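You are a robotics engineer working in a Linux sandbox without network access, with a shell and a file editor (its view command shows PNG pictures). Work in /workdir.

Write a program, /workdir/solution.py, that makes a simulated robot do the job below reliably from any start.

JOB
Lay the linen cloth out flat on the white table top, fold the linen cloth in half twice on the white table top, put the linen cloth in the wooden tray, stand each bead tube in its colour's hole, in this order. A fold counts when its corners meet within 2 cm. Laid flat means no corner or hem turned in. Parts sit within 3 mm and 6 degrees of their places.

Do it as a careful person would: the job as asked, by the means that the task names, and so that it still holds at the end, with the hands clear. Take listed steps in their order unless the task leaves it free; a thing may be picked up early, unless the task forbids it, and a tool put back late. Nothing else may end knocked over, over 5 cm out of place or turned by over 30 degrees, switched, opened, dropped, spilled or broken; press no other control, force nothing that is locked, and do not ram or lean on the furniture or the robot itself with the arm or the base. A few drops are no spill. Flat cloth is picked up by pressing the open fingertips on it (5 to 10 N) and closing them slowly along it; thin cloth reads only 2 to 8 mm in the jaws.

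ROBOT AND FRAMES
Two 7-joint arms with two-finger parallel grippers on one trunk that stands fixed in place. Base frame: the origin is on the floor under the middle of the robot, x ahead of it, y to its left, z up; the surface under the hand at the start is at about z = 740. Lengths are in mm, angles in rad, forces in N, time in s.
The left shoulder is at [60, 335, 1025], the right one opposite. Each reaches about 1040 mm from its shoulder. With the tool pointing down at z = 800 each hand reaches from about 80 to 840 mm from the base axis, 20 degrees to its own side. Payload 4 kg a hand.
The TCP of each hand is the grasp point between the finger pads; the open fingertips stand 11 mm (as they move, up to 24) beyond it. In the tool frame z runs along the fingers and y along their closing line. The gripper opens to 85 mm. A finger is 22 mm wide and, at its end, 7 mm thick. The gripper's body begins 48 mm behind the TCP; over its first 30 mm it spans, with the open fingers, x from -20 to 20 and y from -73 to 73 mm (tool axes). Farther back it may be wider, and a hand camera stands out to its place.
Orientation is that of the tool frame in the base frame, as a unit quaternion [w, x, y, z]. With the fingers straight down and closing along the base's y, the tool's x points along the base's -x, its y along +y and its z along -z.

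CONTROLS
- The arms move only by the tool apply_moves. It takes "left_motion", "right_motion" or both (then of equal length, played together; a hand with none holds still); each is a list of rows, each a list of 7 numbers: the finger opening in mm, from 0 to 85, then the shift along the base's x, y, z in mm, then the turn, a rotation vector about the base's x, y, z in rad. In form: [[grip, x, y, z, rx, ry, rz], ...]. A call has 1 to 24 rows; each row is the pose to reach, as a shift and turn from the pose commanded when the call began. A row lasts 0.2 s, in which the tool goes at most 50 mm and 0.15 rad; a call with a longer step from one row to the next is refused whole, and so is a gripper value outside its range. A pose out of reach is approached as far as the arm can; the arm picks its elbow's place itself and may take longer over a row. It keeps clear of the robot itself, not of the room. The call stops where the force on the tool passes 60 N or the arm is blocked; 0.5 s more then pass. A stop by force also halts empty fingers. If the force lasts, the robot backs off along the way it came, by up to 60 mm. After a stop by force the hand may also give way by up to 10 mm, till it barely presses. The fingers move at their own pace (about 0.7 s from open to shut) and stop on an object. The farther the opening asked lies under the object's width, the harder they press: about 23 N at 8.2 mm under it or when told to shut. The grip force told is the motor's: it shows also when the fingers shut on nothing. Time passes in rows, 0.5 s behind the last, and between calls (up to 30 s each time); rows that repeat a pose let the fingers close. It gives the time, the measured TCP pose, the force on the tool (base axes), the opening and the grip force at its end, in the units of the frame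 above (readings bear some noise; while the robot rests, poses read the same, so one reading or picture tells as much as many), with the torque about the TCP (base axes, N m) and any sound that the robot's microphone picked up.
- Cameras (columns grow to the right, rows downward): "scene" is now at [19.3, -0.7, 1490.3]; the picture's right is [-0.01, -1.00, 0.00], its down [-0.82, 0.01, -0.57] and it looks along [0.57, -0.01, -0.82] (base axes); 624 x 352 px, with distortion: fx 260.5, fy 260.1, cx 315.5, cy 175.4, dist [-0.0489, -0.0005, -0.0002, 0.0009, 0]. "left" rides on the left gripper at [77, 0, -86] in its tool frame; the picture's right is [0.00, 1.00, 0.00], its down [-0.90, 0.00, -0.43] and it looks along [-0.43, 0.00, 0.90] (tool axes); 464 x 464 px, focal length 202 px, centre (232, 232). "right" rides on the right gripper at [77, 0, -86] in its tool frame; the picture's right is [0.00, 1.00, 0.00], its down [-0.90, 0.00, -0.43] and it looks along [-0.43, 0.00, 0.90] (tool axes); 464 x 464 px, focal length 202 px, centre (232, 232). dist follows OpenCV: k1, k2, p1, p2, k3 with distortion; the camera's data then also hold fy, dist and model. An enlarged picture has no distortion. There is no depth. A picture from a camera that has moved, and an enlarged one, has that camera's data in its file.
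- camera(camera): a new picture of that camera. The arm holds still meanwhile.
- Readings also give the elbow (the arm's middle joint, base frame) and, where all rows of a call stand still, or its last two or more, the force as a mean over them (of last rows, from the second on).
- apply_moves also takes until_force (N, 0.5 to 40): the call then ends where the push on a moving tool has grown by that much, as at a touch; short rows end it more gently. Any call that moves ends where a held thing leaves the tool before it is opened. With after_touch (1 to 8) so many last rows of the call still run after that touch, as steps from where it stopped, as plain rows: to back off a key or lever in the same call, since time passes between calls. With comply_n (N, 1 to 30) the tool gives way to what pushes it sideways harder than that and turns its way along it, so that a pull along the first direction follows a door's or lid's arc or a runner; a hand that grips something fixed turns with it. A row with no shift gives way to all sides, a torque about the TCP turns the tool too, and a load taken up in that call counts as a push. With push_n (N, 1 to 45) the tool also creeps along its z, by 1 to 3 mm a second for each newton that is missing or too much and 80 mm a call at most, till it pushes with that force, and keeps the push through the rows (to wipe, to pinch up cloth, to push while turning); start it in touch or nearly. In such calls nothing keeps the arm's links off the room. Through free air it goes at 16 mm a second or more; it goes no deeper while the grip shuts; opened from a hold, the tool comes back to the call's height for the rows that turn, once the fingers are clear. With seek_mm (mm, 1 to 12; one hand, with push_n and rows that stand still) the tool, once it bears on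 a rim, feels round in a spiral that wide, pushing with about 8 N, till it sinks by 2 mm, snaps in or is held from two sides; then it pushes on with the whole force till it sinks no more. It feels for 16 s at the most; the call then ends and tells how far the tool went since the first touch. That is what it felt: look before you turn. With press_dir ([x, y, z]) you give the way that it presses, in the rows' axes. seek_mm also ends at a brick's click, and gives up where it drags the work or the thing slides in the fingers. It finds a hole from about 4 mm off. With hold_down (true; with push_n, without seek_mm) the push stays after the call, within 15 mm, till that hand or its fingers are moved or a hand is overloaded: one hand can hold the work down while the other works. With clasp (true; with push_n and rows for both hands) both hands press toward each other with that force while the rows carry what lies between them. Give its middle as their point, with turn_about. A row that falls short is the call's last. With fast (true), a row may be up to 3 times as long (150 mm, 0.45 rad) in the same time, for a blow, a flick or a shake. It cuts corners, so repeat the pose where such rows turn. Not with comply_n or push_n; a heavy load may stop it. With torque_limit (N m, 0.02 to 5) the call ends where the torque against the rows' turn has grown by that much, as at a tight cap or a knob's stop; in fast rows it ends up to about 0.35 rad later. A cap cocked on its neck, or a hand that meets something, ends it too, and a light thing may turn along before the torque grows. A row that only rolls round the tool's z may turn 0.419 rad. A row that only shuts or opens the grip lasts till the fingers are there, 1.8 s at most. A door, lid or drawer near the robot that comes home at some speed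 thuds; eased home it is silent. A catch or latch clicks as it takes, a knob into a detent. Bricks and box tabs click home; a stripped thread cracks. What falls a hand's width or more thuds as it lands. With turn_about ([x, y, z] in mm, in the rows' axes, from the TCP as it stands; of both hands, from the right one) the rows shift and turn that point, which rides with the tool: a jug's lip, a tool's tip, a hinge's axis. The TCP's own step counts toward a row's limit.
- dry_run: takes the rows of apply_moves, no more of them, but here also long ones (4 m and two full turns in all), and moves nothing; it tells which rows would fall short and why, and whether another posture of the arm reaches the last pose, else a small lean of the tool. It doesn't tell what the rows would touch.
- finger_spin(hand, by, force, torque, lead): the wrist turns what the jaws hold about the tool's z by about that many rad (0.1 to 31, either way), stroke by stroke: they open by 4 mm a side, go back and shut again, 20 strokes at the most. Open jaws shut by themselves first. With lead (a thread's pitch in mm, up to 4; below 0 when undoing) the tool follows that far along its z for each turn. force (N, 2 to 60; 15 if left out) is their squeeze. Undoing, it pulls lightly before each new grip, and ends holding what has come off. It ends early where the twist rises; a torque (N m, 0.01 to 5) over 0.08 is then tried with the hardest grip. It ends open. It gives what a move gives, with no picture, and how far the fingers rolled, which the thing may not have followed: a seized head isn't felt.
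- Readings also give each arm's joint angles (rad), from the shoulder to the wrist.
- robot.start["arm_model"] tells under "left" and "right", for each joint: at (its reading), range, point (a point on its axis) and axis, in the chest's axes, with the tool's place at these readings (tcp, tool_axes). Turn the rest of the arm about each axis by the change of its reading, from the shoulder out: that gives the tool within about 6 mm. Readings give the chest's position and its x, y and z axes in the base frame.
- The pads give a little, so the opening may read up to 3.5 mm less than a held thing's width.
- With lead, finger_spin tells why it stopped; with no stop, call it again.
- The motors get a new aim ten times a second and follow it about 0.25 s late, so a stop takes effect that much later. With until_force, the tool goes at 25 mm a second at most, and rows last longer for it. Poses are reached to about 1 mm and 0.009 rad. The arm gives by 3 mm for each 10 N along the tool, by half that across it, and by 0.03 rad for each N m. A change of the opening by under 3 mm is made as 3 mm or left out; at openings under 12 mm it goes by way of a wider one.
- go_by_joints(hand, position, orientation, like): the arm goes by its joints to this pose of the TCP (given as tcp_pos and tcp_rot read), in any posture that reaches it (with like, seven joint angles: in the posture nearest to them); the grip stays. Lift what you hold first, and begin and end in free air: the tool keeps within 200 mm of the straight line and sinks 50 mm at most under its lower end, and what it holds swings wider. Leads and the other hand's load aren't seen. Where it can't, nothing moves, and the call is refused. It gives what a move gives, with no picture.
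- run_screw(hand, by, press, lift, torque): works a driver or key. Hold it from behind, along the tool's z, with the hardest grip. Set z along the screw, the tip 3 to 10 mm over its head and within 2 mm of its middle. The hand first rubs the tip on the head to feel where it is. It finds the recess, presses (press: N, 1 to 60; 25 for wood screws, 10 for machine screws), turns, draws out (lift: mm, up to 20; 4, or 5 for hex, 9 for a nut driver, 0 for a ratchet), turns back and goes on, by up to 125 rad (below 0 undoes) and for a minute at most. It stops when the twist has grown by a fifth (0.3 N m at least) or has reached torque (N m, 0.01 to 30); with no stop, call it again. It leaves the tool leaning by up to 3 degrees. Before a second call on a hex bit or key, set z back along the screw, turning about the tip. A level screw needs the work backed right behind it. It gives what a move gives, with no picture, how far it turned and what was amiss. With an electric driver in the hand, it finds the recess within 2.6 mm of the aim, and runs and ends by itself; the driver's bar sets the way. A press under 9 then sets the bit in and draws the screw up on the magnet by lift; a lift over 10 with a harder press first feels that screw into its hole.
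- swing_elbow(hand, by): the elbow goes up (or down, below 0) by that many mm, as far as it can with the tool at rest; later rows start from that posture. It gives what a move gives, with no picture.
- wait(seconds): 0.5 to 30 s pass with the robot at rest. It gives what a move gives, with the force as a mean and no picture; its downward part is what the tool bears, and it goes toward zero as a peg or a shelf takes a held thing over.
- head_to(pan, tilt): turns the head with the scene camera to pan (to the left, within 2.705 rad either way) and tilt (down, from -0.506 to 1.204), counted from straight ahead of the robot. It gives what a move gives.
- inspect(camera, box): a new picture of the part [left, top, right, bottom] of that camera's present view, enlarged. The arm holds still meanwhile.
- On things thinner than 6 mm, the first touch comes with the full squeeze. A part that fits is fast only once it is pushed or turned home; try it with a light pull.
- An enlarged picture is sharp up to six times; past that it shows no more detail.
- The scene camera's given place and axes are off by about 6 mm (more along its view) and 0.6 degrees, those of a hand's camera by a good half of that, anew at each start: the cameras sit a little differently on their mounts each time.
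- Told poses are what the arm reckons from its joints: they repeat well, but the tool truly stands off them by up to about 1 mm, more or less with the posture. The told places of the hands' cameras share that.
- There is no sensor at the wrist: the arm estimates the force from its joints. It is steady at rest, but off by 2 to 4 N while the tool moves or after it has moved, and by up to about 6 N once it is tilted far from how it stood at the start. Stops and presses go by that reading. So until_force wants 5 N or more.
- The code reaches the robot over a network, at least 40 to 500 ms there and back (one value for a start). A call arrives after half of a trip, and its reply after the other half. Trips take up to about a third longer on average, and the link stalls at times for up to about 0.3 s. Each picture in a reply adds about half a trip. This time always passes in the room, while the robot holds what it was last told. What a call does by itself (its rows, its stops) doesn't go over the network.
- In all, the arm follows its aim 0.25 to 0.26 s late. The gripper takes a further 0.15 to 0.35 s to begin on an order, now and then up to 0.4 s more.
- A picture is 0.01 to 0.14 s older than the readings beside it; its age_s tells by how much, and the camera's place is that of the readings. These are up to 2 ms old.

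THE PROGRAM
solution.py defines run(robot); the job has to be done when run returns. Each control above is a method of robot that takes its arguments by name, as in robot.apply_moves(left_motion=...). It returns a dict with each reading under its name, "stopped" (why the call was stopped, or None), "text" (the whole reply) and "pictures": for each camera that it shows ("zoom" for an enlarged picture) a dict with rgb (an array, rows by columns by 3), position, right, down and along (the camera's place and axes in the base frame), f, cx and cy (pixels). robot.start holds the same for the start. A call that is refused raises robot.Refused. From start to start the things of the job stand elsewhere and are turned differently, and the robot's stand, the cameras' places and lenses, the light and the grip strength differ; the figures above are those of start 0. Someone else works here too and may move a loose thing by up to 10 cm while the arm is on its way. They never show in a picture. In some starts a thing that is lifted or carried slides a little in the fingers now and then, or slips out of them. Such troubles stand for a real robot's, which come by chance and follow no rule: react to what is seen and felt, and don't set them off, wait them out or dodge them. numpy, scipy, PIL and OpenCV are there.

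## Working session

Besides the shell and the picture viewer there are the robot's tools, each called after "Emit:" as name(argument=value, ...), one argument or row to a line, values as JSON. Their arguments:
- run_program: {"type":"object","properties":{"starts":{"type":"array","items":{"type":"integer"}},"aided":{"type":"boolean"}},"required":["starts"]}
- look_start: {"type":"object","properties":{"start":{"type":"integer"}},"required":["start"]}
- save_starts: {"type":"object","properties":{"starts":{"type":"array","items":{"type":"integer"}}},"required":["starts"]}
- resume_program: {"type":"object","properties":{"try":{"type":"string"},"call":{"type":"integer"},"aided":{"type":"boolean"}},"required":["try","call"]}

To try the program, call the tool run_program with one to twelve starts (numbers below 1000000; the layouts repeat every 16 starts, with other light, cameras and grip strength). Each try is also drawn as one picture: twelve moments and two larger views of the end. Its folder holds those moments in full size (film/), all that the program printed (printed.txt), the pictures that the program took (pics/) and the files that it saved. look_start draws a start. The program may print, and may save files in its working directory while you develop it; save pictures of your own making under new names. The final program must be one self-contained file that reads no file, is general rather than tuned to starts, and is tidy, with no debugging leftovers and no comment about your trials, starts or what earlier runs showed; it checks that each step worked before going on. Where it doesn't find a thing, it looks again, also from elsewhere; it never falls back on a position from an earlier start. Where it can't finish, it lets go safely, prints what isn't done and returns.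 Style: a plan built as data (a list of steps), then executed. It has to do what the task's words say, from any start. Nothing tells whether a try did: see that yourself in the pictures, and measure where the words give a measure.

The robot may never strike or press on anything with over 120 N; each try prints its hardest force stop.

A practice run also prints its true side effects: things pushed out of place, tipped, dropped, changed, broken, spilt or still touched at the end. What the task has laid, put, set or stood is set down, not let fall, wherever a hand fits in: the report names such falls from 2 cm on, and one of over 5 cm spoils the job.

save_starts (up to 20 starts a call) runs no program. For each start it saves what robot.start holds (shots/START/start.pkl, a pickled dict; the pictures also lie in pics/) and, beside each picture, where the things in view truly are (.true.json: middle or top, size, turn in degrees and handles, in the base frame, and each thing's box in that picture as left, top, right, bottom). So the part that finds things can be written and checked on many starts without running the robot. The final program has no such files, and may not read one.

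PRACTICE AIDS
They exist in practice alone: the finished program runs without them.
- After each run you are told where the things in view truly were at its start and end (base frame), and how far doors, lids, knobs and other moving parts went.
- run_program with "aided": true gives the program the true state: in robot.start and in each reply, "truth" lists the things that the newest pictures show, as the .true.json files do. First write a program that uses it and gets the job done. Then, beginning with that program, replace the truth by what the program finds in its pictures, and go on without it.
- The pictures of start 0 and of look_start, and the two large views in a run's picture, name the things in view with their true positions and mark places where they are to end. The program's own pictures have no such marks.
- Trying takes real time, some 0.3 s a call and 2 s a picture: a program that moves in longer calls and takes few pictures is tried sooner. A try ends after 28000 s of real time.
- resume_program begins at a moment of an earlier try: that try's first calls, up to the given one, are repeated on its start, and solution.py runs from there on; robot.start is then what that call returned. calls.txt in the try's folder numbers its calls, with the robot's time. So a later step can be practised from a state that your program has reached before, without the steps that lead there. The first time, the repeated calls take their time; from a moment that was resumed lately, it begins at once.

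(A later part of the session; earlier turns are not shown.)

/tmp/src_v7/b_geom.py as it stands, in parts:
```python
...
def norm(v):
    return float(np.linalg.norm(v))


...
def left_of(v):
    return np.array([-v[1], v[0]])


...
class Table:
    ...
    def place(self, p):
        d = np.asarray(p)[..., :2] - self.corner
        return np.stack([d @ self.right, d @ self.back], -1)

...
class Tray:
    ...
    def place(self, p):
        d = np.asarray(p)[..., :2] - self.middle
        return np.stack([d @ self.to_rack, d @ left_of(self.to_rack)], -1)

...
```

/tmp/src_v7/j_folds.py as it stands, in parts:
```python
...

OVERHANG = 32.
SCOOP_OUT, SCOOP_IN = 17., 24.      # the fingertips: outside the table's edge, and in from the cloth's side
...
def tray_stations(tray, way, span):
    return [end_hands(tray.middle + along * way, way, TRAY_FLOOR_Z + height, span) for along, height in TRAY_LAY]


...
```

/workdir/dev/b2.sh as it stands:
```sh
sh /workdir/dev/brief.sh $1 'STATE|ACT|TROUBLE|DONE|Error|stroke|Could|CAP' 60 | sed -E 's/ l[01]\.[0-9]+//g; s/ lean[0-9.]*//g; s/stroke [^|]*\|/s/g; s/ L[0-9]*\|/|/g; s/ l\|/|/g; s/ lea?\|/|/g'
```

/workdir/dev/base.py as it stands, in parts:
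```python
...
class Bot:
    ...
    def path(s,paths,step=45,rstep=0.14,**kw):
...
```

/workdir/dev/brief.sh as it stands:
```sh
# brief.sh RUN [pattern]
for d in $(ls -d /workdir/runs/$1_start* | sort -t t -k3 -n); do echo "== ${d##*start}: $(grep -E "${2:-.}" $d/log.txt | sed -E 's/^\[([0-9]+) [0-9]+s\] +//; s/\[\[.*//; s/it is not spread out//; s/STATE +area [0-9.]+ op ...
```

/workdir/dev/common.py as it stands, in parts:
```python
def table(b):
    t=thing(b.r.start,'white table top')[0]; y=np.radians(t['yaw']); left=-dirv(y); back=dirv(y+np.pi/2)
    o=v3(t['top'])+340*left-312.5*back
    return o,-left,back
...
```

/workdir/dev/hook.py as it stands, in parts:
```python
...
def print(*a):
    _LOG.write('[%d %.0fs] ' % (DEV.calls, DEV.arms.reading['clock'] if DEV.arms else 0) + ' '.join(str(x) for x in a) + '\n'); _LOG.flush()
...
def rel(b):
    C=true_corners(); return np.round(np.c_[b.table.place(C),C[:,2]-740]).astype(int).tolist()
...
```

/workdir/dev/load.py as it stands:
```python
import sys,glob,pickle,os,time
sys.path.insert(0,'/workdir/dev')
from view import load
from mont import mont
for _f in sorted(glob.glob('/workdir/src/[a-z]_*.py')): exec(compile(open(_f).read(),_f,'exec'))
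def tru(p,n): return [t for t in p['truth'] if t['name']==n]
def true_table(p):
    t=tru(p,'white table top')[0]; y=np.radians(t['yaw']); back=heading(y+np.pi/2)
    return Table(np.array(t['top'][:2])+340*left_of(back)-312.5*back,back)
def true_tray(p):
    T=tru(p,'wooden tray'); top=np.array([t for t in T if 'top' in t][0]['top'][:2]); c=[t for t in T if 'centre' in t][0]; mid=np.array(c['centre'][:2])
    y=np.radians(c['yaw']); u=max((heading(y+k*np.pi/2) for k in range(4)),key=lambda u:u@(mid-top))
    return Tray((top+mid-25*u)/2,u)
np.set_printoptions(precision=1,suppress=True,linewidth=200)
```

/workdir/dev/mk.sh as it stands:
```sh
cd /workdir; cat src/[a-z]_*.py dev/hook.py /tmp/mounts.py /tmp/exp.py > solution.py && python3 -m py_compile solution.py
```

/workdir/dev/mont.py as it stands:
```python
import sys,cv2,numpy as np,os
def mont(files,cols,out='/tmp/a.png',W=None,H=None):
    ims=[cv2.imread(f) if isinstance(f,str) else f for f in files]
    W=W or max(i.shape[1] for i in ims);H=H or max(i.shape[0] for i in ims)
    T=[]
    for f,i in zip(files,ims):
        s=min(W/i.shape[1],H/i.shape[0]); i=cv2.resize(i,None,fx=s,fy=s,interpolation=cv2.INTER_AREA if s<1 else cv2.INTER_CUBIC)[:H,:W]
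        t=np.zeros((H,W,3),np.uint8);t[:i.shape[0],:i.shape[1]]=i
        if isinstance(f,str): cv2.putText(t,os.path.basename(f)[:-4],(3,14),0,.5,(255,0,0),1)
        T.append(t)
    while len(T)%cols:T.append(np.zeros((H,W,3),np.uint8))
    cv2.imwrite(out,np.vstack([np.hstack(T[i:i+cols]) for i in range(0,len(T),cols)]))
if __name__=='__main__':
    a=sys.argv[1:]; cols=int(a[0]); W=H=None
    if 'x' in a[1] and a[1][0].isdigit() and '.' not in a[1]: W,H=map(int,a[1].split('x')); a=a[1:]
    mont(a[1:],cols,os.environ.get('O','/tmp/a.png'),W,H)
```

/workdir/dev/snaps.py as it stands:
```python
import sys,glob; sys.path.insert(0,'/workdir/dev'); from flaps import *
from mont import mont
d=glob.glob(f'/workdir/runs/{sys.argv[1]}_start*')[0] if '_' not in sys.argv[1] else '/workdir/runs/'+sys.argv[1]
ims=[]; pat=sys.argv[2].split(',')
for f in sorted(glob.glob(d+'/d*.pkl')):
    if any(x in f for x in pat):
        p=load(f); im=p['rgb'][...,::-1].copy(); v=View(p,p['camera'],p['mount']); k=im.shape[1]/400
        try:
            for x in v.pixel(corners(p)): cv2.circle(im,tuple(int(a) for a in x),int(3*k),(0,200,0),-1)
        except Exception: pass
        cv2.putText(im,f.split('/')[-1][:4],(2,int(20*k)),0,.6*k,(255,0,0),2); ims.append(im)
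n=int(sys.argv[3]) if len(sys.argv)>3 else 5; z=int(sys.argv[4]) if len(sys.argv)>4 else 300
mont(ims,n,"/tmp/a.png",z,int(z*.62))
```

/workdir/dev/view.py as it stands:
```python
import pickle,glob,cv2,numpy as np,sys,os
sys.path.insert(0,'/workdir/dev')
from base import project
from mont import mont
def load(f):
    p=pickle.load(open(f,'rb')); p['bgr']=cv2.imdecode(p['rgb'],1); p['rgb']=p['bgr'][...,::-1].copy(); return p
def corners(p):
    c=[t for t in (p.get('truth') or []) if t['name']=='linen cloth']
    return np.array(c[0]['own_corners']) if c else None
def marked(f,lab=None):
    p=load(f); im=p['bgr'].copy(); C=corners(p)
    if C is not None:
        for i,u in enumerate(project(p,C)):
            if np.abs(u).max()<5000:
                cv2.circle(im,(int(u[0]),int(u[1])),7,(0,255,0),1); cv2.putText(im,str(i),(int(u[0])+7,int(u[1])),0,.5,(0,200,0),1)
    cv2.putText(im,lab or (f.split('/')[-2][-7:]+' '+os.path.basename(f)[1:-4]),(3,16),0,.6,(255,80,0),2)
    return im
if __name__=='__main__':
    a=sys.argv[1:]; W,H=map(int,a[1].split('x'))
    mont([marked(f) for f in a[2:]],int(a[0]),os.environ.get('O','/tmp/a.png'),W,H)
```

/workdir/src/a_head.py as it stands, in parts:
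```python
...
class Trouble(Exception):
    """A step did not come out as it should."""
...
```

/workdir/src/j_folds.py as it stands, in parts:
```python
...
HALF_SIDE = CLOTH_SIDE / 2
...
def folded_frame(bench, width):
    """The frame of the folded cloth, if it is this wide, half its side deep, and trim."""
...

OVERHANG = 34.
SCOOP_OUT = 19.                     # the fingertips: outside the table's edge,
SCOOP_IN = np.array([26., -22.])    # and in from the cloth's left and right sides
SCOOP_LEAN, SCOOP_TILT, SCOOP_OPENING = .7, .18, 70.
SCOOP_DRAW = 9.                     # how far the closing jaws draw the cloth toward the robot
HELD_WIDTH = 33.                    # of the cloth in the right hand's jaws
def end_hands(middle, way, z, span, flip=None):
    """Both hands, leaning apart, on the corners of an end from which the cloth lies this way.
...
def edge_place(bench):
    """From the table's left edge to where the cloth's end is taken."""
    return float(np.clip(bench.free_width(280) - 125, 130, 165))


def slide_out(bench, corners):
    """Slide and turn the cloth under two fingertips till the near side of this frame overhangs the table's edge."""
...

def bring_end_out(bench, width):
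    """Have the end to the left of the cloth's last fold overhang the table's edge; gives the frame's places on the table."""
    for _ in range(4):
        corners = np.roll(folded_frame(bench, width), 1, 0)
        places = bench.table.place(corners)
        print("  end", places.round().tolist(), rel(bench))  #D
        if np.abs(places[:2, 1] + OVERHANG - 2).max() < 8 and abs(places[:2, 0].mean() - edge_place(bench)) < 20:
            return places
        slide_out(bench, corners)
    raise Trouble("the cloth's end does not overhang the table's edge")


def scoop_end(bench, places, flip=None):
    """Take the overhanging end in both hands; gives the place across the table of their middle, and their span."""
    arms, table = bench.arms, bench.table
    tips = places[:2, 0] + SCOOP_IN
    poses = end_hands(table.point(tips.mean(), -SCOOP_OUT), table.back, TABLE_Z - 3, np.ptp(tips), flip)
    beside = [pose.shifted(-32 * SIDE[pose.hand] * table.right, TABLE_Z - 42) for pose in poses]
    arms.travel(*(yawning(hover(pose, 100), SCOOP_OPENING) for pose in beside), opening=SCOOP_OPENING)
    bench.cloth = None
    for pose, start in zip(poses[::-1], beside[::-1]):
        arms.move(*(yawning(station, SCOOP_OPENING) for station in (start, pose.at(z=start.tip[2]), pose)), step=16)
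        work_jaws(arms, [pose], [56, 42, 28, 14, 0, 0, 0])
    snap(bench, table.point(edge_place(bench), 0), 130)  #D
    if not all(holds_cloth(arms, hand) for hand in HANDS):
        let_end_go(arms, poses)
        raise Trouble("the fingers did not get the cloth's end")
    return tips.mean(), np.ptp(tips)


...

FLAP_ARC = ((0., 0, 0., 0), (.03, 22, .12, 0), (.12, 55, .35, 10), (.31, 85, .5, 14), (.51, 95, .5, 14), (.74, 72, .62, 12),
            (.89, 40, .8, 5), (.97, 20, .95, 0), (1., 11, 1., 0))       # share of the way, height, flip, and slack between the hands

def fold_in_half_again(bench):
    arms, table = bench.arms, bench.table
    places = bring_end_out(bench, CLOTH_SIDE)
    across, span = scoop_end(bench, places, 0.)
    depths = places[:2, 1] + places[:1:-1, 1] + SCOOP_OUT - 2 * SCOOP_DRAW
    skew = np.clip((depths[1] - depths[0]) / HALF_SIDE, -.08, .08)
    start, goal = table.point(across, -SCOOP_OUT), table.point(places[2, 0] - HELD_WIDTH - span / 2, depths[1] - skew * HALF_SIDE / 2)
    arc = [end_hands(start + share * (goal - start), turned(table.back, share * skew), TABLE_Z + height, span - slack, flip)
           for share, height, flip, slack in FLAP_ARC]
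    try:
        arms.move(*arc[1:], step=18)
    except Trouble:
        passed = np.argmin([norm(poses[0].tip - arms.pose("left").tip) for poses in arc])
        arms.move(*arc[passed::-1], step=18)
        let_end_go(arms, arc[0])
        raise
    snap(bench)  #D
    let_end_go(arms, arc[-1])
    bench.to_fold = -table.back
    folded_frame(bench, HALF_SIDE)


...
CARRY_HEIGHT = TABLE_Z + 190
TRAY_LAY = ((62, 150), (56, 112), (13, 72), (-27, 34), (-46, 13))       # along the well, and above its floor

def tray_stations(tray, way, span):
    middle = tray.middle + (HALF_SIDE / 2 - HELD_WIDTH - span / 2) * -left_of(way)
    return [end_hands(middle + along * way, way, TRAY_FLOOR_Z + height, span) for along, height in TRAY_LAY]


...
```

View /tmp/a.png

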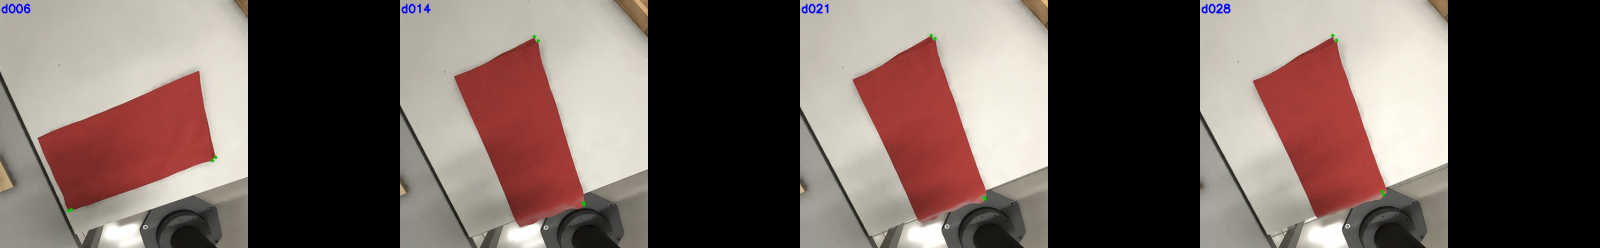

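```bash
cd /workdir; python3 - <<'E'
p='src/j_folds.py'; s=open(p).read()
a=s.index('def bring_end_out'); b=s.index('def scoop_end')
s=s[:a]+'''def bring_end_out(bench, length):
    """Have the end to the left of the cloth's last fold overhang the table's edge.

    Gives the places on the table of the frame's corners, as they would be if that end did not droop.
    """
    lengths = np.full((2, 1), length)
    for _ in range(4):
        corners = np.roll(folded_frame(bench, length), 1, 0)
        sides = corners[:2] - corners[:1:-1]
        seen = np.linalg.norm(sides, axis=1, keepdims=True)
        lengths = np.maximum(lengths, seen)
        corners[:2] += sides * (lengths / seen - 1)
        places = bench.table.place(corners)
        print("  end", places.round().tolist(), rel(bench))  #D
        if np.abs(places[:2, 1] + OVERHANG).max() < 7 and abs(places[:2, 0].mean() - edge_place(bench)) < 20:
            return places
        slide_out(bench, corners)
    raise Trouble("the cloth's end does not overhang the table's edge")


'''+s[b:]
s=s.replace("OVERHANG = 34.","OVERHANG = 32.").replace("SCOOP_OUT = 19. ","SCOOP_OUT = 18. ")
open(p,'w').write(s)
E
sh dev/mk.sh
```

```text
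(no output)
```

Emit:
resume_program(
  try="045_start19",
  call=99,
  aided=true,
)

```text
start 19: the program ran to its end; ended at 425 s after 63 calls; force stops 0; side effects: none; picture: runs/066_start19/film.png
truly, at the start (base frame, mm): linen cloth middle [661.0, 131.0, 759.0], its own corners [[594.0, 188.0, 759.0], [635.0, 125.0, 741.0], [608.0, 78.0, 741.0], [745.0, 173.0, 741.0]], 23% lying open; white table top top [723.0, -27.0, 740.0], turned -90.0 degrees; wooden tray top [730.0, -102.0, 745.0], turned 121.0 degrees; wooden tray middle [708.0, -115.0, 754.0], turned 121.0 degrees; bead tube middle [702.0, -291.0, 768.0], turned 14.0 degrees; bead tube middle [521.0, -319.0, 768.0], turned 145.0 degrees; bead tube middle [752.0, -297.0, 768.0], turned 27.0 degrees; bead tube middle [510.0, -213.0, 768.0], turned 26.0 degrees; cone holder middle [563.0, 418.0, 774.0], turned -90.0 degrees
truly, at the end (base frame, mm): linen cloth middle [731.0, -92.0, 752.0], its own corners [[687.0, -150.0, 746.0], [702.0, -171.0, 751.0], [707.0, -172.0, 753.0], [691.0, -163.0, 746.0]], 24% lying open; white table top top [723.0, -27.0, 740.0], turned -90.0 degrees; wooden tray top [730.0, -102.0, 745.0], turned 121.0 degrees; wooden tray middle [708.0, -115.0, 754.0], turned 121.0 degrees; bead tube middle [702.0, -291.0, 768.0], turned 14.0 degrees; bead tube middle [521.0, -319.0, 768.0], turned 145.0 degrees; bead tube middle [752.0, -297.0, 768.0], turned 27.0 degrees; bead tube middle [510.0, -213.0, 768.0], turned 26.0 degrees
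```

```bash
cd /workdir; cat runs/066_start19/log.txt; python3 dev/snaps.py 066_start19 snap,look_at,put_in 4 400
```

```text
[1 251s] mount key 0.0
[6 259s] STATE area 0.5 open 0.5  [[5, 44, 2], [276, 46, 12], [286, 48, 3], [10, 44, 1]]
[6 259s]   frame [282.2 137.2 280.  136.1] fill 0.99 split 0 {'21': 14, '30': 5}
[6 259s]   end [[6.0, 179.0], [4.0, 43.0], [286.0, 45.0], [286.0, 182.0]] [[5, 44, 2], [276, 46, 12], [286, 48, 3], [10, 44, 1]]
[6 259s]   slide 1.58 [145.5 112.1] [165.  108.6]
[14 284s] STATE area 0.49 open 0.49  [[231, -28, -8], [232, 240, 12], [230, 250, 4], [230, -24, -7]]
[14 284s]   frame [281.3 137.  274.8 137.2] fill 0.97 split 0 {'21': 12, '30': 4}
[14 284s]   end [[96.0, -29.0], [233.0, -32.0], [233.0, 250.0], [96.0, 251.0]] [[231, -28, -8], [232, 240, 12], [230, 250, 4], [230, -24, -7]]
[21 305s]    [2.0, 2.0] [[226, -28, 22], [231, 238, 12], [229, 248, 4], [223, -24, 18]]
[24 313s]    [2.0, 2.4] [[213, 214, 32], [224, 242, 15], [224, 252, 6], [210, 216, 29]]
[31 331s] STATE area 0.23 open 0.24  [[242, 224, 27], [242, 246, 10], [241, 252, 4], [241, 224, 27]]
[31 331s]   frame [138.1 127.9 145.1 128.9] fill 0.97 split 0 {'10': 28, '20': 37, '21': 9, '30': 1, '31': 27, '32': 36}
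[31 331s]   frame [138.1 127.9 145.1 128.9] fill 0.97 split 0 {'10': 28, '20': 37, '21': 9, '30': 1, '31': 27, '32': 36}
[31 331s]   end [[251.0, 124.0], [243.0, 253.0], [105.0, 249.0], [106.0, 121.0]] [[242, 224, 27], [242, 246, 10], [241, 252, 4], [241, 224, 27]]
[31 331s]   slide -1.60 [176.6 186.9] [165.   38.8]
[39 358s] STATE area 0.23 open 0.23  [[202, -32, 8], [222, -26, 0], [229, -20, -9], [207, -32, 5]]
[39 358s]   frame [148.2 130.1 137.4 129.5] fill 0.94 split 0 {'10': 22, '20': 34, '21': 13, '30': 6, '31': 17, '32': 28}
[39 358s]   end [[101.0, -41.0], [230.0, -35.0], [225.0, 113.0], [95.0, 104.0]] [[202, -32, 8], [222, -26, 0], [229, -20, -9], [207, -32, 5]]
[39 358s]   slide -0.05 [162.8  35.5] [165.   41.3]
[46 379s] STATE area 0.23 open 0.25  [[200, -28, 7], [220, -24, 2], [228, -18, -8], [206, -28, 5]]
[46 379s]   frame [148.1 130.8 139.2 131.5] fill 0.94 split 0 {'10': 21, '20': 33, '21': 14, '30': 6, '31': 15, '32': 27}
[46 379s]   end [[97.0, -31.0], [228.0, -33.0], [231.0, 115.0], [100.0, 115.0]] [[200, -28, 7], [220, -24, 2], [228, -18, -8], [206, -28, 5]]
[52 396s]    [3.6, 3.2] [[195, -28, -5], [215, -22, 17], [217, -20, 18], [204, -32, 3]]
[55 404s]   aloft {'10': 30, '20': 34, '21': 5, '30': 13, '31': 20, '32': 24} [-0.3  0.4]
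[57 408s]    [3.6, 2.4] [[466, 286, 12], [481, 300, 34], [482, 304, 36], [477, 288, 20]]
[63 424s] STATE area 0.24 open 0.24  [[463, 276, 6], [484, 292, 11], [485, 296, 13], [476, 280, 6]]
[63 424s]   in tray 0.28490099000450186 0.9584794416653668 [8.1 8.4] {'10': 26, '20': 31, '21': 5, '30': 14, '31': 14, '32': 20} 770.0
```

View /tmp/a.png

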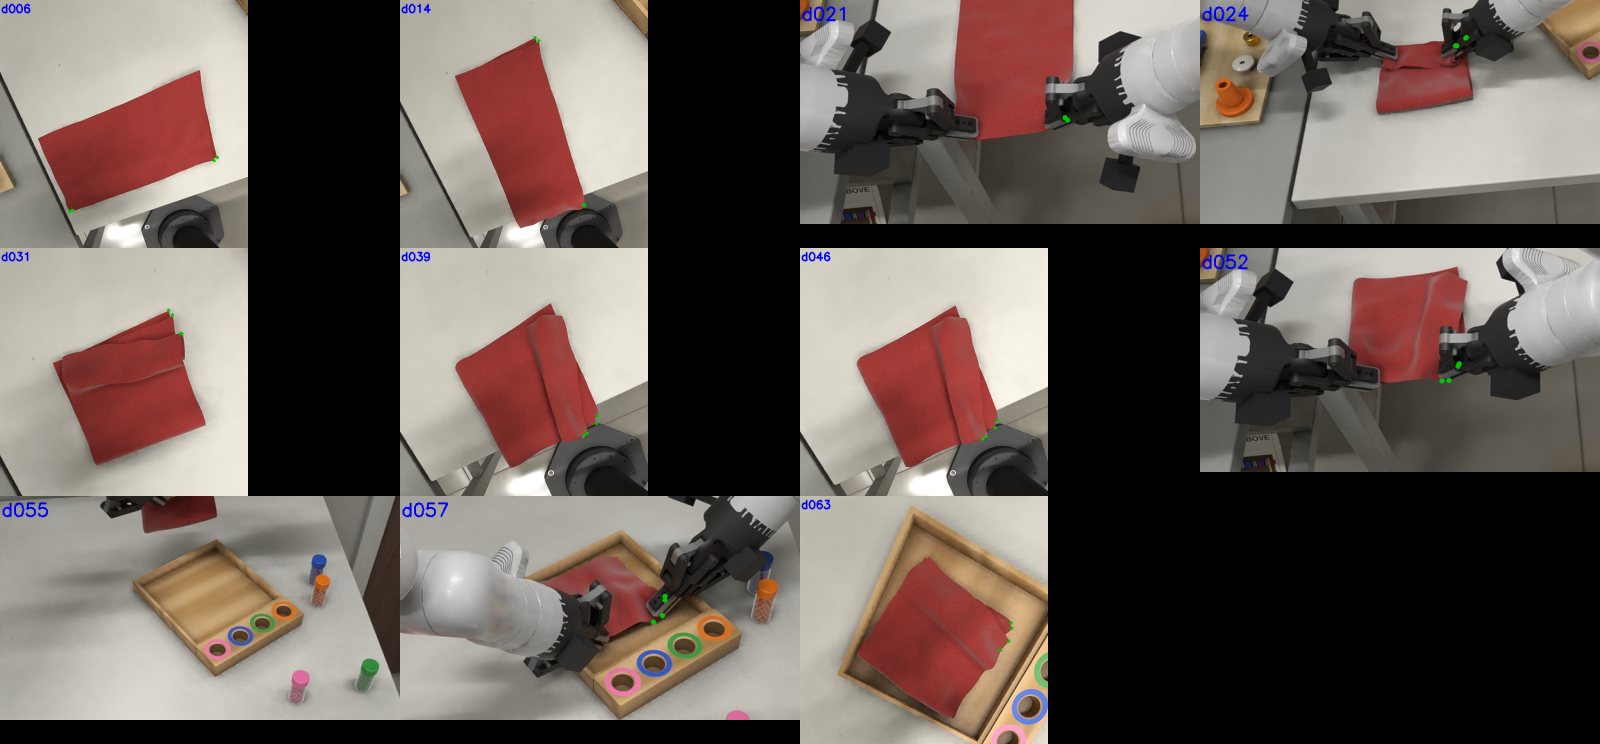

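```bash
cd /workdir; ls runs/066_start19/film runs/064_start19/film; python3 - <<'E'
import sys; sys.path.insert(0,'dev')
from load import *
ims=[]
for f in ['064_start19/d027_snap','064_start19/d029_snap','064_start19/d031_snap','066_start19/d024_snap','066_start19/d031_look_at_cloth','066_start19/d021_snap']:
    im=load('runs/'+f+'.pkl')['rgb'][...,::-1]; h,w=im.shape[:2]
    if 'snap' in f and '021' not in f: im=im[:int(h*.65),int(w*.3):int(w*.85)]
    ims.append(im.copy())
mont(ims,3,'/tmp/a.png',560,430)
E
```

```text
runs/064_start19/film:
00_250s.png
01_251s.png
02_251s.png
03_266s.png
04_284s.png
05_284s.png
06_300s.png
07_300s.png
08_316s.png
09_334s.png
10_334s.png
11_335s.png

runs/066_start19/film:
00_250s.png
01_251s.png
02_266s.png
03_284s.png
04_299s.png
05_317s.png
06_338s.png
07_358s.png
08_379s.png
09_402s.png
10_424s.png
11_425s.png
```

View /tmp/a.png

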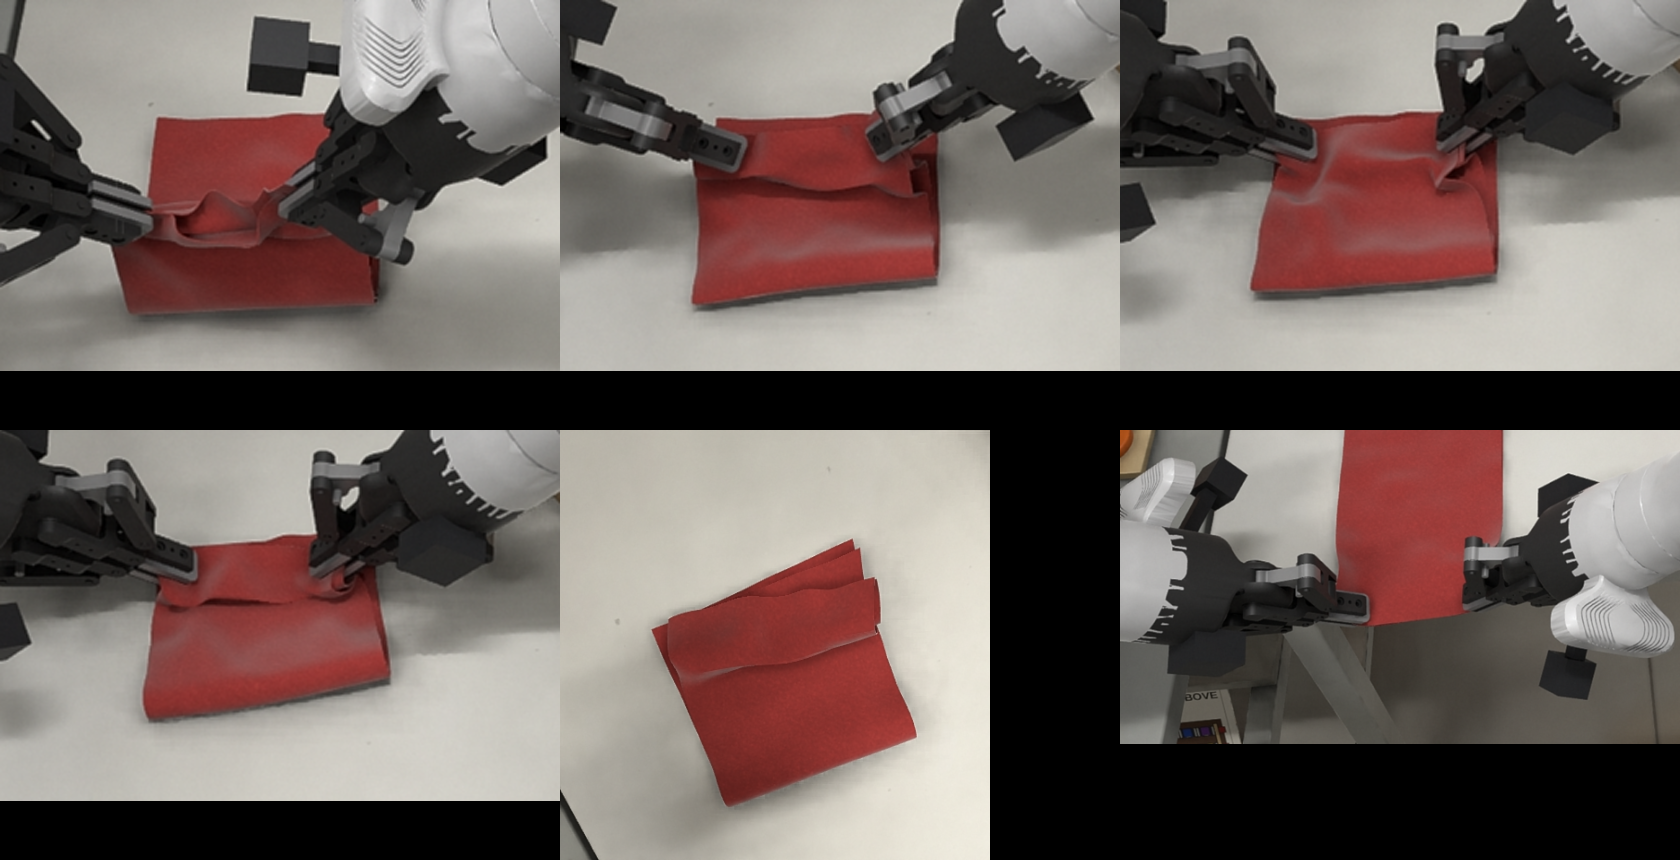

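```bash
cd /workdir; python3 - <<'E'
p='src/j_folds.py'; s=open(p).read()
a=s.index('FLAP_ARC = '); b=s.index('def fold_in_half_again')
s=s[:a]+'''FLAP_ARC = ((0., 0, 0., 0), (.02, 24, .05, 0), (.1, 64, .22, 7), (.26, 100, .42, 12), (.47, 117, .6, 12), (.7, 104, .82, 6),
            (.86, 70, .97, 0), (.96, 38, 1., 0), (1., 15, 1., 0))       # share of the way, height, flip, and slack between the hands


'''+s[b:]
s=s.replace("SCOOP_DRAW = 9.                     # how far the closing jaws draw the cloth toward the robot","SCOOP_DRAW = np.array([6., 2.])     # how far the closing jaws draw these sides toward the robot")
s=s.replace("TRAY_LAY = ((62, 150), (56, 112), (13, 72), (-27, 34), (-46, 13))","TRAY_LAY = ((55, 150), (48, 112), (5, 72), (-33, 34), (-53, 14))")
s=s.replace('''    middle = tray.middle + (HALF_SIDE / 2 - HELD_WIDTH - span / 2) * -left_of(way)
    return [end_hands(middle + along''','''    return [end_hands(tray.middle + along''')
s=s.replace("    skew = np.clip((depths[1] - depths[0]) / HALF_SIDE, -.08, .08)","    skew = np.clip((depths[1] - depths[0]) / HALF_SIDE, -.1, .1)")
s=s.replace("depths[1] - skew * HALF_SIDE / 2)","depths[1] - skew * (span / 2 + HELD_WIDTH))")
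open(p,'w').write(s)
E
sh dev/mk.sh
```

```text
(no output)
```

Emit:
resume_program(
  try="045_start19",
  call=99,
  aided=true,
)

```text
start 19: the program ran to its end; ended at 430 s after 63 calls; force stops 0; side effects: none; picture: runs/067_start19/film.png
truly, at the start (base frame, mm): linen cloth middle [661.0, 131.0, 759.0], its own corners [[594.0, 188.0, 759.0], [635.0, 125.0, 741.0], [608.0, 78.0, 741.0], [745.0, 173.0, 741.0]], 23% lying open; white table top top [723.0, -27.0, 740.0], turned -90.0 degrees; wooden tray top [730.0, -102.0, 745.0], turned 121.0 degrees; wooden tray middle [708.0, -115.0, 754.0], turned 121.0 degrees; bead tube middle [702.0, -291.0, 768.0], turned 14.0 degrees; bead tube middle [521.0, -319.0, 768.0], turned 145.0 degrees; bead tube middle [752.0, -297.0, 768.0], turned 27.0 degrees; bead tube middle [510.0, -213.0, 768.0], turned 26.0 degrees; cone holder middle [563.0, 418.0, 774.0], turned -90.0 degrees
truly, at the end (base frame, mm): linen cloth middle [734.0, -106.0, 750.0], its own corners [[696.0, -182.0, 750.0], [695.0, -180.0, 749.0], [703.0, -187.0, 750.0], [693.0, -184.0, 751.0]], 25% lying open; white table top top [723.0, -27.0, 740.0], turned -90.0 degrees; wooden tray top [730.0, -102.0, 745.0], turned 121.0 degrees; wooden tray middle [708.0, -115.0, 754.0], turned 121.0 degrees; bead tube middle [702.0, -291.0, 768.0], turned 14.0 degrees; bead tube middle [521.0, -319.0, 768.0], turned 145.0 degrees; bead tube middle [752.0, -297.0, 768.0], turned 27.0 degrees; bead tube middle [510.0, -213.0, 768.0], turned 26.0 degrees
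```

```bash
cd /workdir; cat runs/067_start19/log.txt; python3 dev/snaps.py 067_start19 snap,look_at 4 420
```

```text
[1 251s] mount key 0.0
[6 260s] STATE area 0.5 open 0.5  [[5, 44, 2], [276, 46, 12], [286, 48, 3], [10, 44, 1]]
[6 260s]   frame [282.2 137.1 280.  136.2] fill 0.99 split 0 {'21': 14, '30': 5}
[6 260s]   end [[6.0, 179.0], [4.0, 43.0], [286.0, 44.0], [286.0, 182.0]] [[5, 44, 2], [276, 46, 12], [286, 48, 3], [10, 44, 1]]
[6 260s]   slide 1.58 [145.5 112.1] [165.  108.6]
[14 287s] STATE area 0.48 open 0.5  [[233, -30, -9], [232, 240, 12], [230, 250, 4], [232, -24, -8]]
[14 287s]   frame [281.5 137.9 272.8 137.4] fill 0.97 split 0 {'21': 13, '30': 5}
[14 287s]   end [[98.0, -31.0], [235.0, -32.0], [233.0, 250.0], [96.0, 249.0]] [[233, -30, -9], [232, 240, 12], [230, 250, 4], [232, -24, -8]]
[21 309s]    [2.0, 2.0] [[228, -32, 20], [230, 234, 12], [228, 244, 4], [225, -26, 16]]
[24 317s]    [2.0, 2.4] [[214, 230, 35], [229, 230, 14], [229, 240, 4], [209, 232, 31]]
[31 336s] STATE area 0.24 open 0.24  [[237, 242, 10], [238, 234, 5], [237, 242, 2], [233, 242, 9]]
[31 336s]   frame [139.7 128.8 142.2 135.7] fill 0.97 split 0 {'10': 9, '20': 8, '21': 9, '30': 4, '31': 10, '32': 8}
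[31 336s]   frame [139.7 128.8 142.2 135.7] fill 0.97 split 0 {'10': 9, '20': 8, '21': 9, '30': 4, '31': 10, '32': 8}
[31 336s]   end [[232.0, 108.0], [241.0, 243.0], [102.0, 254.0], [91.0, 126.0]] [[237, 242, 10], [238, 234, 5], [237, 242, 2], [233, 242, 9]]
[31 336s]   slide -1.50 [166.5 182.7] [165.   38.4]
[39 362s] STATE area 0.23 open 0.24  [[228, -28, 2], [224, -28, -4], [232, -20, -11], [230, -26, 2]]
[39 362s]   frame [142.8 129.9 129.4 138.5] fill 0.98 split 0 {'10': 7, '20': 16, '21': 13, '30': 2, '31': 9, '32': 15}
[39 362s]   end [[94.0, -40.0], [233.0, -30.0], [229.0, 113.0], [99.0, 102.0]] [[228, -28, 2], [224, -28, -4], [232, -20, -11], [230, -26, 2]]
[39 362s]   slide -0.08 [163.6  36.1] [165.   39.2]
[46 384s] STATE area 0.24 open 0.25  [[224, -28, 2], [220, -28, -4], [229, -20, -10], [227, -28, 2]]
[46 384s]   frame [142.9 131.5 135.1 137.8] fill 0.97 split 0 {'10': 7, '20': 15, '21': 13, '30': 3, '31': 9, '32': 15}
[46 384s]   end [[91.0, -29.0], [229.0, -32.0], [237.0, 111.0], [105.0, 113.0]] [[224, -28, 2], [220, -28, -4], [229, -20, -10], [227, -28, 2]]
[52 401s]    [8.8, 4.3] [[216, -28, 16], [214, -28, 13], [217, -24, 16], [221, -28, 22]]
[55 409s]   aloft {'10': 3, '20': 5, '21': 5, '30': 8, '31': 11, '32': 8} [-0.3  0.4]
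[57 414s]    [8.8, 3.6] [[494, 294, 34], [492, 294, 31], [493, 298, 34], [498, 296, 40]]
[63 430s] STATE area 0.25 open 0.25  [[495, 286, 10], [493, 284, 9], [500, 292, 10], [497, 282, 11]]
[63 430s]   in tray 1.25672022106653 1.0039606898570579 [ 3.2 -5. ] {'10': 2, '20': 9, '21': 11, '30': 4, '31': 5, '32': 10} 766.0
```

View /tmp/a.png

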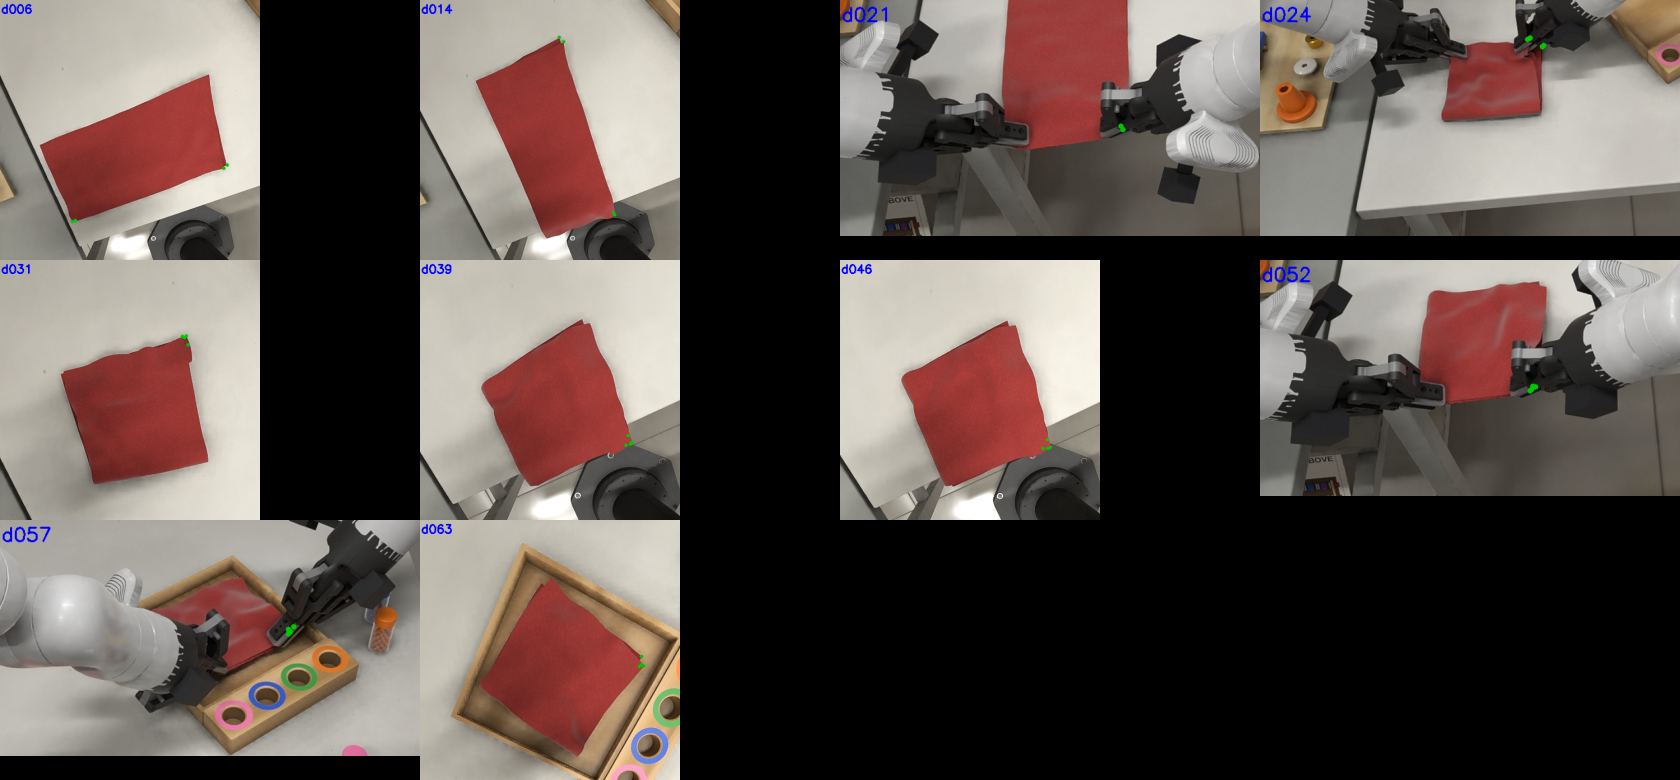

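```bash
cd /workdir; python3 - <<'E'
p='src/j_folds.py'; s=open(p).read()
s=s.replace("SCOOP_DRAW = np.array([6., 2.])     #","SCOOP_DRAW = np.array([9., 4.])     #")
s=s.replace("if np.abs(places[:2, 1] + OVERHANG).max() < 7 and","if np.all(np.abs(places[:2, 1] + OVERHANG + (2, 0)) < (9, 6)) and")
open(p,'w').write(s)
E
cp -r src /tmp/src_v8; cat dev/brief.sh; cat dev/states.py; for s in 34 37 36; do echo "=== $s"; grep -E "STATE|ACT|TROUBLE|stroke|choice|Could" runs/062_start$s/log.txt | sed -E 's/ \[\[.*//; s/ lean[0-9.]*//g; s/STATE area//; s/ best.*//' | cut -c1-110 | tr '\n' '|' | sed 's/|\[[0-9]* \([0-9]*s\)\]  \([01]\)/\n\1 \2/g; s/\[[0-9]* [0-9]*s\] *//g'; echo; done
```

```text
# brief.sh RUN [pattern]
for d in $(ls -d /workdir/runs/$1_start* | sort -t t -k3 -n); do echo "== ${d##*start}: $(grep -E "${2:-.}" $d/log.txt | sed -E 's/^\[([0-9]+) [0-9]+s\] +//; s/\[\[.*//; s/it is not spread out//; s/STATE +area [0-9.]+ open/->/; s/ACT //; s/ lean0.0//g' | cut -c1-${3:-110} | tr '\n' '|')"; done
# states.py RUN start...  -> montage of look_at_cloth pictures, one row per start
import sys,glob
sys.path.insert(0,'/workdir/dev')
from view import marked
from mont import mont
import numpy as np
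run=sys.argv[1]; pat=sys.argv[2]; cols=int(sys.argv[3]); sz=int(sys.argv[4]); ims=[]
for s in sys.argv[5:]:
    fs=sorted(glob.glob(f'/workdir/runs/{run}_start{s}/d*_{pat}.pkl'))[-cols:]
    row=[marked(f,f's{s} '+f.split('/')[-1][1:4]) for f in fs]
    ims+=row+[np.zeros((10,10,3),np.uint8)]*(cols-len(row))
mont(ims,cols,'/tmp/a.png',sz,sz)
=== 34
0.27 open 0.27 |choice 0.09 0.06|ACT away l c3@1 a95 l0.76 r c2@25 a123 l0.04 L196|TROUBLE the pinch came up empty
93s 0.27 open 0.27 |choice 0.07 0.07|ACT away l c0@9 a142 l0.11 r c3@2 a83 l0.77 L133
137s 0.48 open 0.5 |choice 0.50 0.53|ACT away l c0@44 a70 l0.46 r c3@1 a51 l0.75 L212
180s 0.46 open 0.48 |choice 0.30 0.45|ACT toward l c0@0 a91 l0.70 r c2@25 a86 l0.93 L271
224s 0.49 open 0.51 |choice 0.64 0.64|ACT away l c3@1 a87 l0.97 r c2@12 a64 l0.47 L262
267s 0.67 open 0.67 |choice 0.44 0.50|ACT away l c2@11 a42 l0.93 r c1@33 a85 l0.78 L234
312s 0.63 open 0.63 |choice 0.45 0.46|ACT away l c2@11 a63 l0.89 r c1@40 a49 l0.70 L227
354s 0.69 open 0.69 |choice 0.41 0.69|ACT toward l c2@11 a58 l0.90 r c3@2 a84 l0.94 L243
401s 0.72 open 0.72 |ACT kite l c0@2 a101 l0.78 L0
435s 0.34 open 0.35 |choice 0.07 0.02|ACT away l c1@16 a120 l0.01 r c0@4 a18 l0.77 L257
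477s 0.26 open 0.28 |choice 0.08 0.01|ACT away l c2@53 a174 l0.03 r c0@2 a60 l0.65 L271
520s 0.34 open 0.35 |choice 0.19 0.13|ACT away l c2@38 a92 l0.26 r c0@27 a152 l0.40 L276|TROUBLE the corner is not where it was
542s 0.34 open 0.35 |ACT kite l c2@22 a100 l0.51 L0|TROUBLE the pinch came up empty
568s 0.34 open 0.36 |choice 0.05 0.05|ACT away l c2@32 a129 l0.53 r c0@59 a133 l0.06 L260
614s 0.49 open 0.49 |choice 0.10 0.09|ACT toward l c2@3 a89 l0.92 r c1@9 a108 l0.03 L260
655s 0.73 open 0.73 |choice 0.35 0.38|ACT away l c0@2 a81 l0.98 r c1@31 a85 l0.53 L209
700s 0.71 open 0.72 |choice 0.72 0.80|ACT away l c1@31 a74 l0.93 r c2@26 a87 l0.95 L259|
=== 37
0.26 open 0.26 |choice 0.21 0.31|ACT toward l c0@2 a66 l0.45 r c2@2 a91 l0.77 L181|TROUBLE a move was stopped: stopped in row 1 (left hand): the arm was blocked (hand on the other arm)
103s 0.25 open 0.26 |choice 0.27 0.30|ACT away l c0@4 a75 l0.86 r c3@27 a42 l0.45 L184
153s 0.64 open 0.64 |choice 0.49 0.82|ACT toward l c0@4 a88 l0.98 r c1@1 a90 l0.94 L263
202s 0.81 open 0.82 it is not spread out|choice 0.57 0.86|ACT away l c0@1 a83 l0.92 r c3@56 a91 l0.50 L265
249s 0.88 open 0.89 it is not spread out|choice 0.61 0.96|ACT toward l c1@1 a94 l0.96 r c2@2 a92 l0.78 L270
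292s 0.85 open 0.85 it is not spread out|choice 0.31 0.87|ACT toward l c1@0 a95 l0.92 r c2@3 a46 l0.77 L262
339s 0.85 open 0.85 it is not spread out|choice 0.31 0.87|ACT toward l c1@1 a98 l0.91 r c2@2 a47 l0.73 L263
385s 0.83 open 0.84 it is not spread out|choice 0.19 0.79|ACT toward l c1@1 a94 l0.87 r c2@3 a46 l0.81 L259
428s 0.8 open 0.8 it is not spread out|choice -0.06 0.49|ACT away l c0@2 a55 l0.70 r c3@10 a125 l0.37 L259
471s 0.84 open 0.85 it is not spread out|choice 0.48 0.83|ACT away l c1@26 a98 l0.91 r c0@2 a90 l0.99 L260|TROUBLE what was held has left the fingers
518s 0.34 open 0.35 |ACT kite l c0@10 a133 l0.86 L0
559s 0.28 open 0.3 |choice 0.19 0.17|ACT away l c1@48 a116 l0.10 r c0@2 a37 l0.75 L256
607s 0.49 open 0.52 |choice 0.57 0.85|ACT toward l c2@1 a90 l0.92 r c3@0 a81 l0.88 L272
650s 0.8 open 0.8 it is not spread out|choice 0.37 0.71|ACT away l c1@25 a91 l0.76 r c0@4 a96 l0.89 L257
696s 0.9 open 0.9 it is not spread out|choice 0.57 0.87|ACT away l c0@0 a87 l0.89 r c3@2 a93 l0.97 L261|TROUBLE the left hand fell short of its aim|
=== 36
0.23 open 0.23 |ACT kite l c2@3 a82 l0.70 L0
122s 0.28 open 0.29 |choice 0.08 0.02|ACT away l c2@5 a62 l0.49 r c0@39 a140 l0.04 L243
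173s 0.74 open 0.75 |choice 0.62 0.96|ACT toward l c1@4 a93 l0.88 r c0@2 a90 l0.95 L269
218s 0.84 open 0.85 it is not spread out|choice 0.47 0.97|ACT toward l c1@3 a90 l0.88 r c0@2 a95 l0.96 L269
262s 0.81 open 0.82 it is not spread out|choice 0.11 0.73|ACT toward l c1@2 a78 l0.79 r c0@1 a94 l0.93 L257
308s 0.81 open 0.82 it is not spread out|choice 0.42 0.93|ACT toward l c1@1 a76 l0.93 r c0@1 a88 l0.95 L264
354s 0.79 open 0.8 |choice 0.25 0.82|ACT toward l c1@2 a87 l0.92 r c0@1 a87 l0.96 L260
401s 0.84 open 0.84 it is not spread out|choice 0.21 0.63|ACT away l c3@37 a133 l0.50 r c0@2 a86 l0.98 L263
452s 0.88 open 0.89 it is not spread out|choice 0.60 0.85|ACT away l c0@2 a84 l0.98 r c1@3 a101 l0.70 L261
507s 0.91 open 0.92 it is not spread out|choice 0.48 0.81|ACT away l c3@3 a100 l0.91 r c0@1 a91 l0.98 L258|TROUBLE the pinch came up empty
544s 0.82 open 0.84 it is not spread out|stroke [('right', array([262.6, 335.1]), 12), ('left', array([78.9, 98.3]), 38)]|stroke [('right', array([296.5, 117.3]), 18), ('left', array([ 49. , 300.2]), 36)]
576s 0.89 open 0.9 it is not spread out|stroke [('right', array([252. , 333.5]), 16), ('left', array([ 33.7, 113.6]), 23)]|stroke [('right', array([257.3, 106.1]), 18), ('left', array([ 19.7, 341.8]), 8)]
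609s 0.96 open 0.97 a corner is turned in|stroke [('right', array([273.4,  93.5]), 9), ('left', array([ 33.2, 320.3]), 7)]|stroke [('right', array([269.6, 328.4]), 9), ('left', array([44.6, 88. ]), 7)]
642s 0.97 open 0.98 FLAT
689s 0.5 open 0.51 
712s 0.5 open 0.52 |
```

```bash
cd /workdir; cat dev/view.py | head -40; python3 dev/states.py 062 look_at_cloth 8 240 34 37 36 44 41
```

```text
import pickle,glob,cv2,numpy as np,sys,os
sys.path.insert(0,'/workdir/dev')
from base import project
from mont import mont
def load(f):
    p=pickle.load(open(f,'rb')); p['bgr']=cv2.imdecode(p['rgb'],1); p['rgb']=p['bgr'][...,::-1].copy(); return p
def corners(p):
    c=[t for t in (p.get('truth') or []) if t['name']=='linen cloth']
    return np.array(c[0]['own_corners']) if c else None
def marked(f,lab=None):
    p=load(f); im=p['bgr'].copy(); C=corners(p)
    if C is not None:
        for i,u in enumerate(project(p,C)):
            if np.abs(u).max()<5000:
                cv2.circle(im,(int(u[0]),int(u[1])),7,(0,255,0),1); cv2.putText(im,str(i),(int(u[0])+7,int(u[1])),0,.5,(0,200,0),1)
    cv2.putText(im,lab or (f.split('/')[-2][-7:]+' '+os.path.basename(f)[1:-4]),(3,16),0,.6,(255,80,0),2)
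    return im
if __name__=='__main__':
    a=sys.argv[1:]; W,H=map(int,a[1].split('x'))
    mont([marked(f) for f in a[2:]],int(a[0]),os.environ.get('O','/tmp/a.png'),W,H)
```

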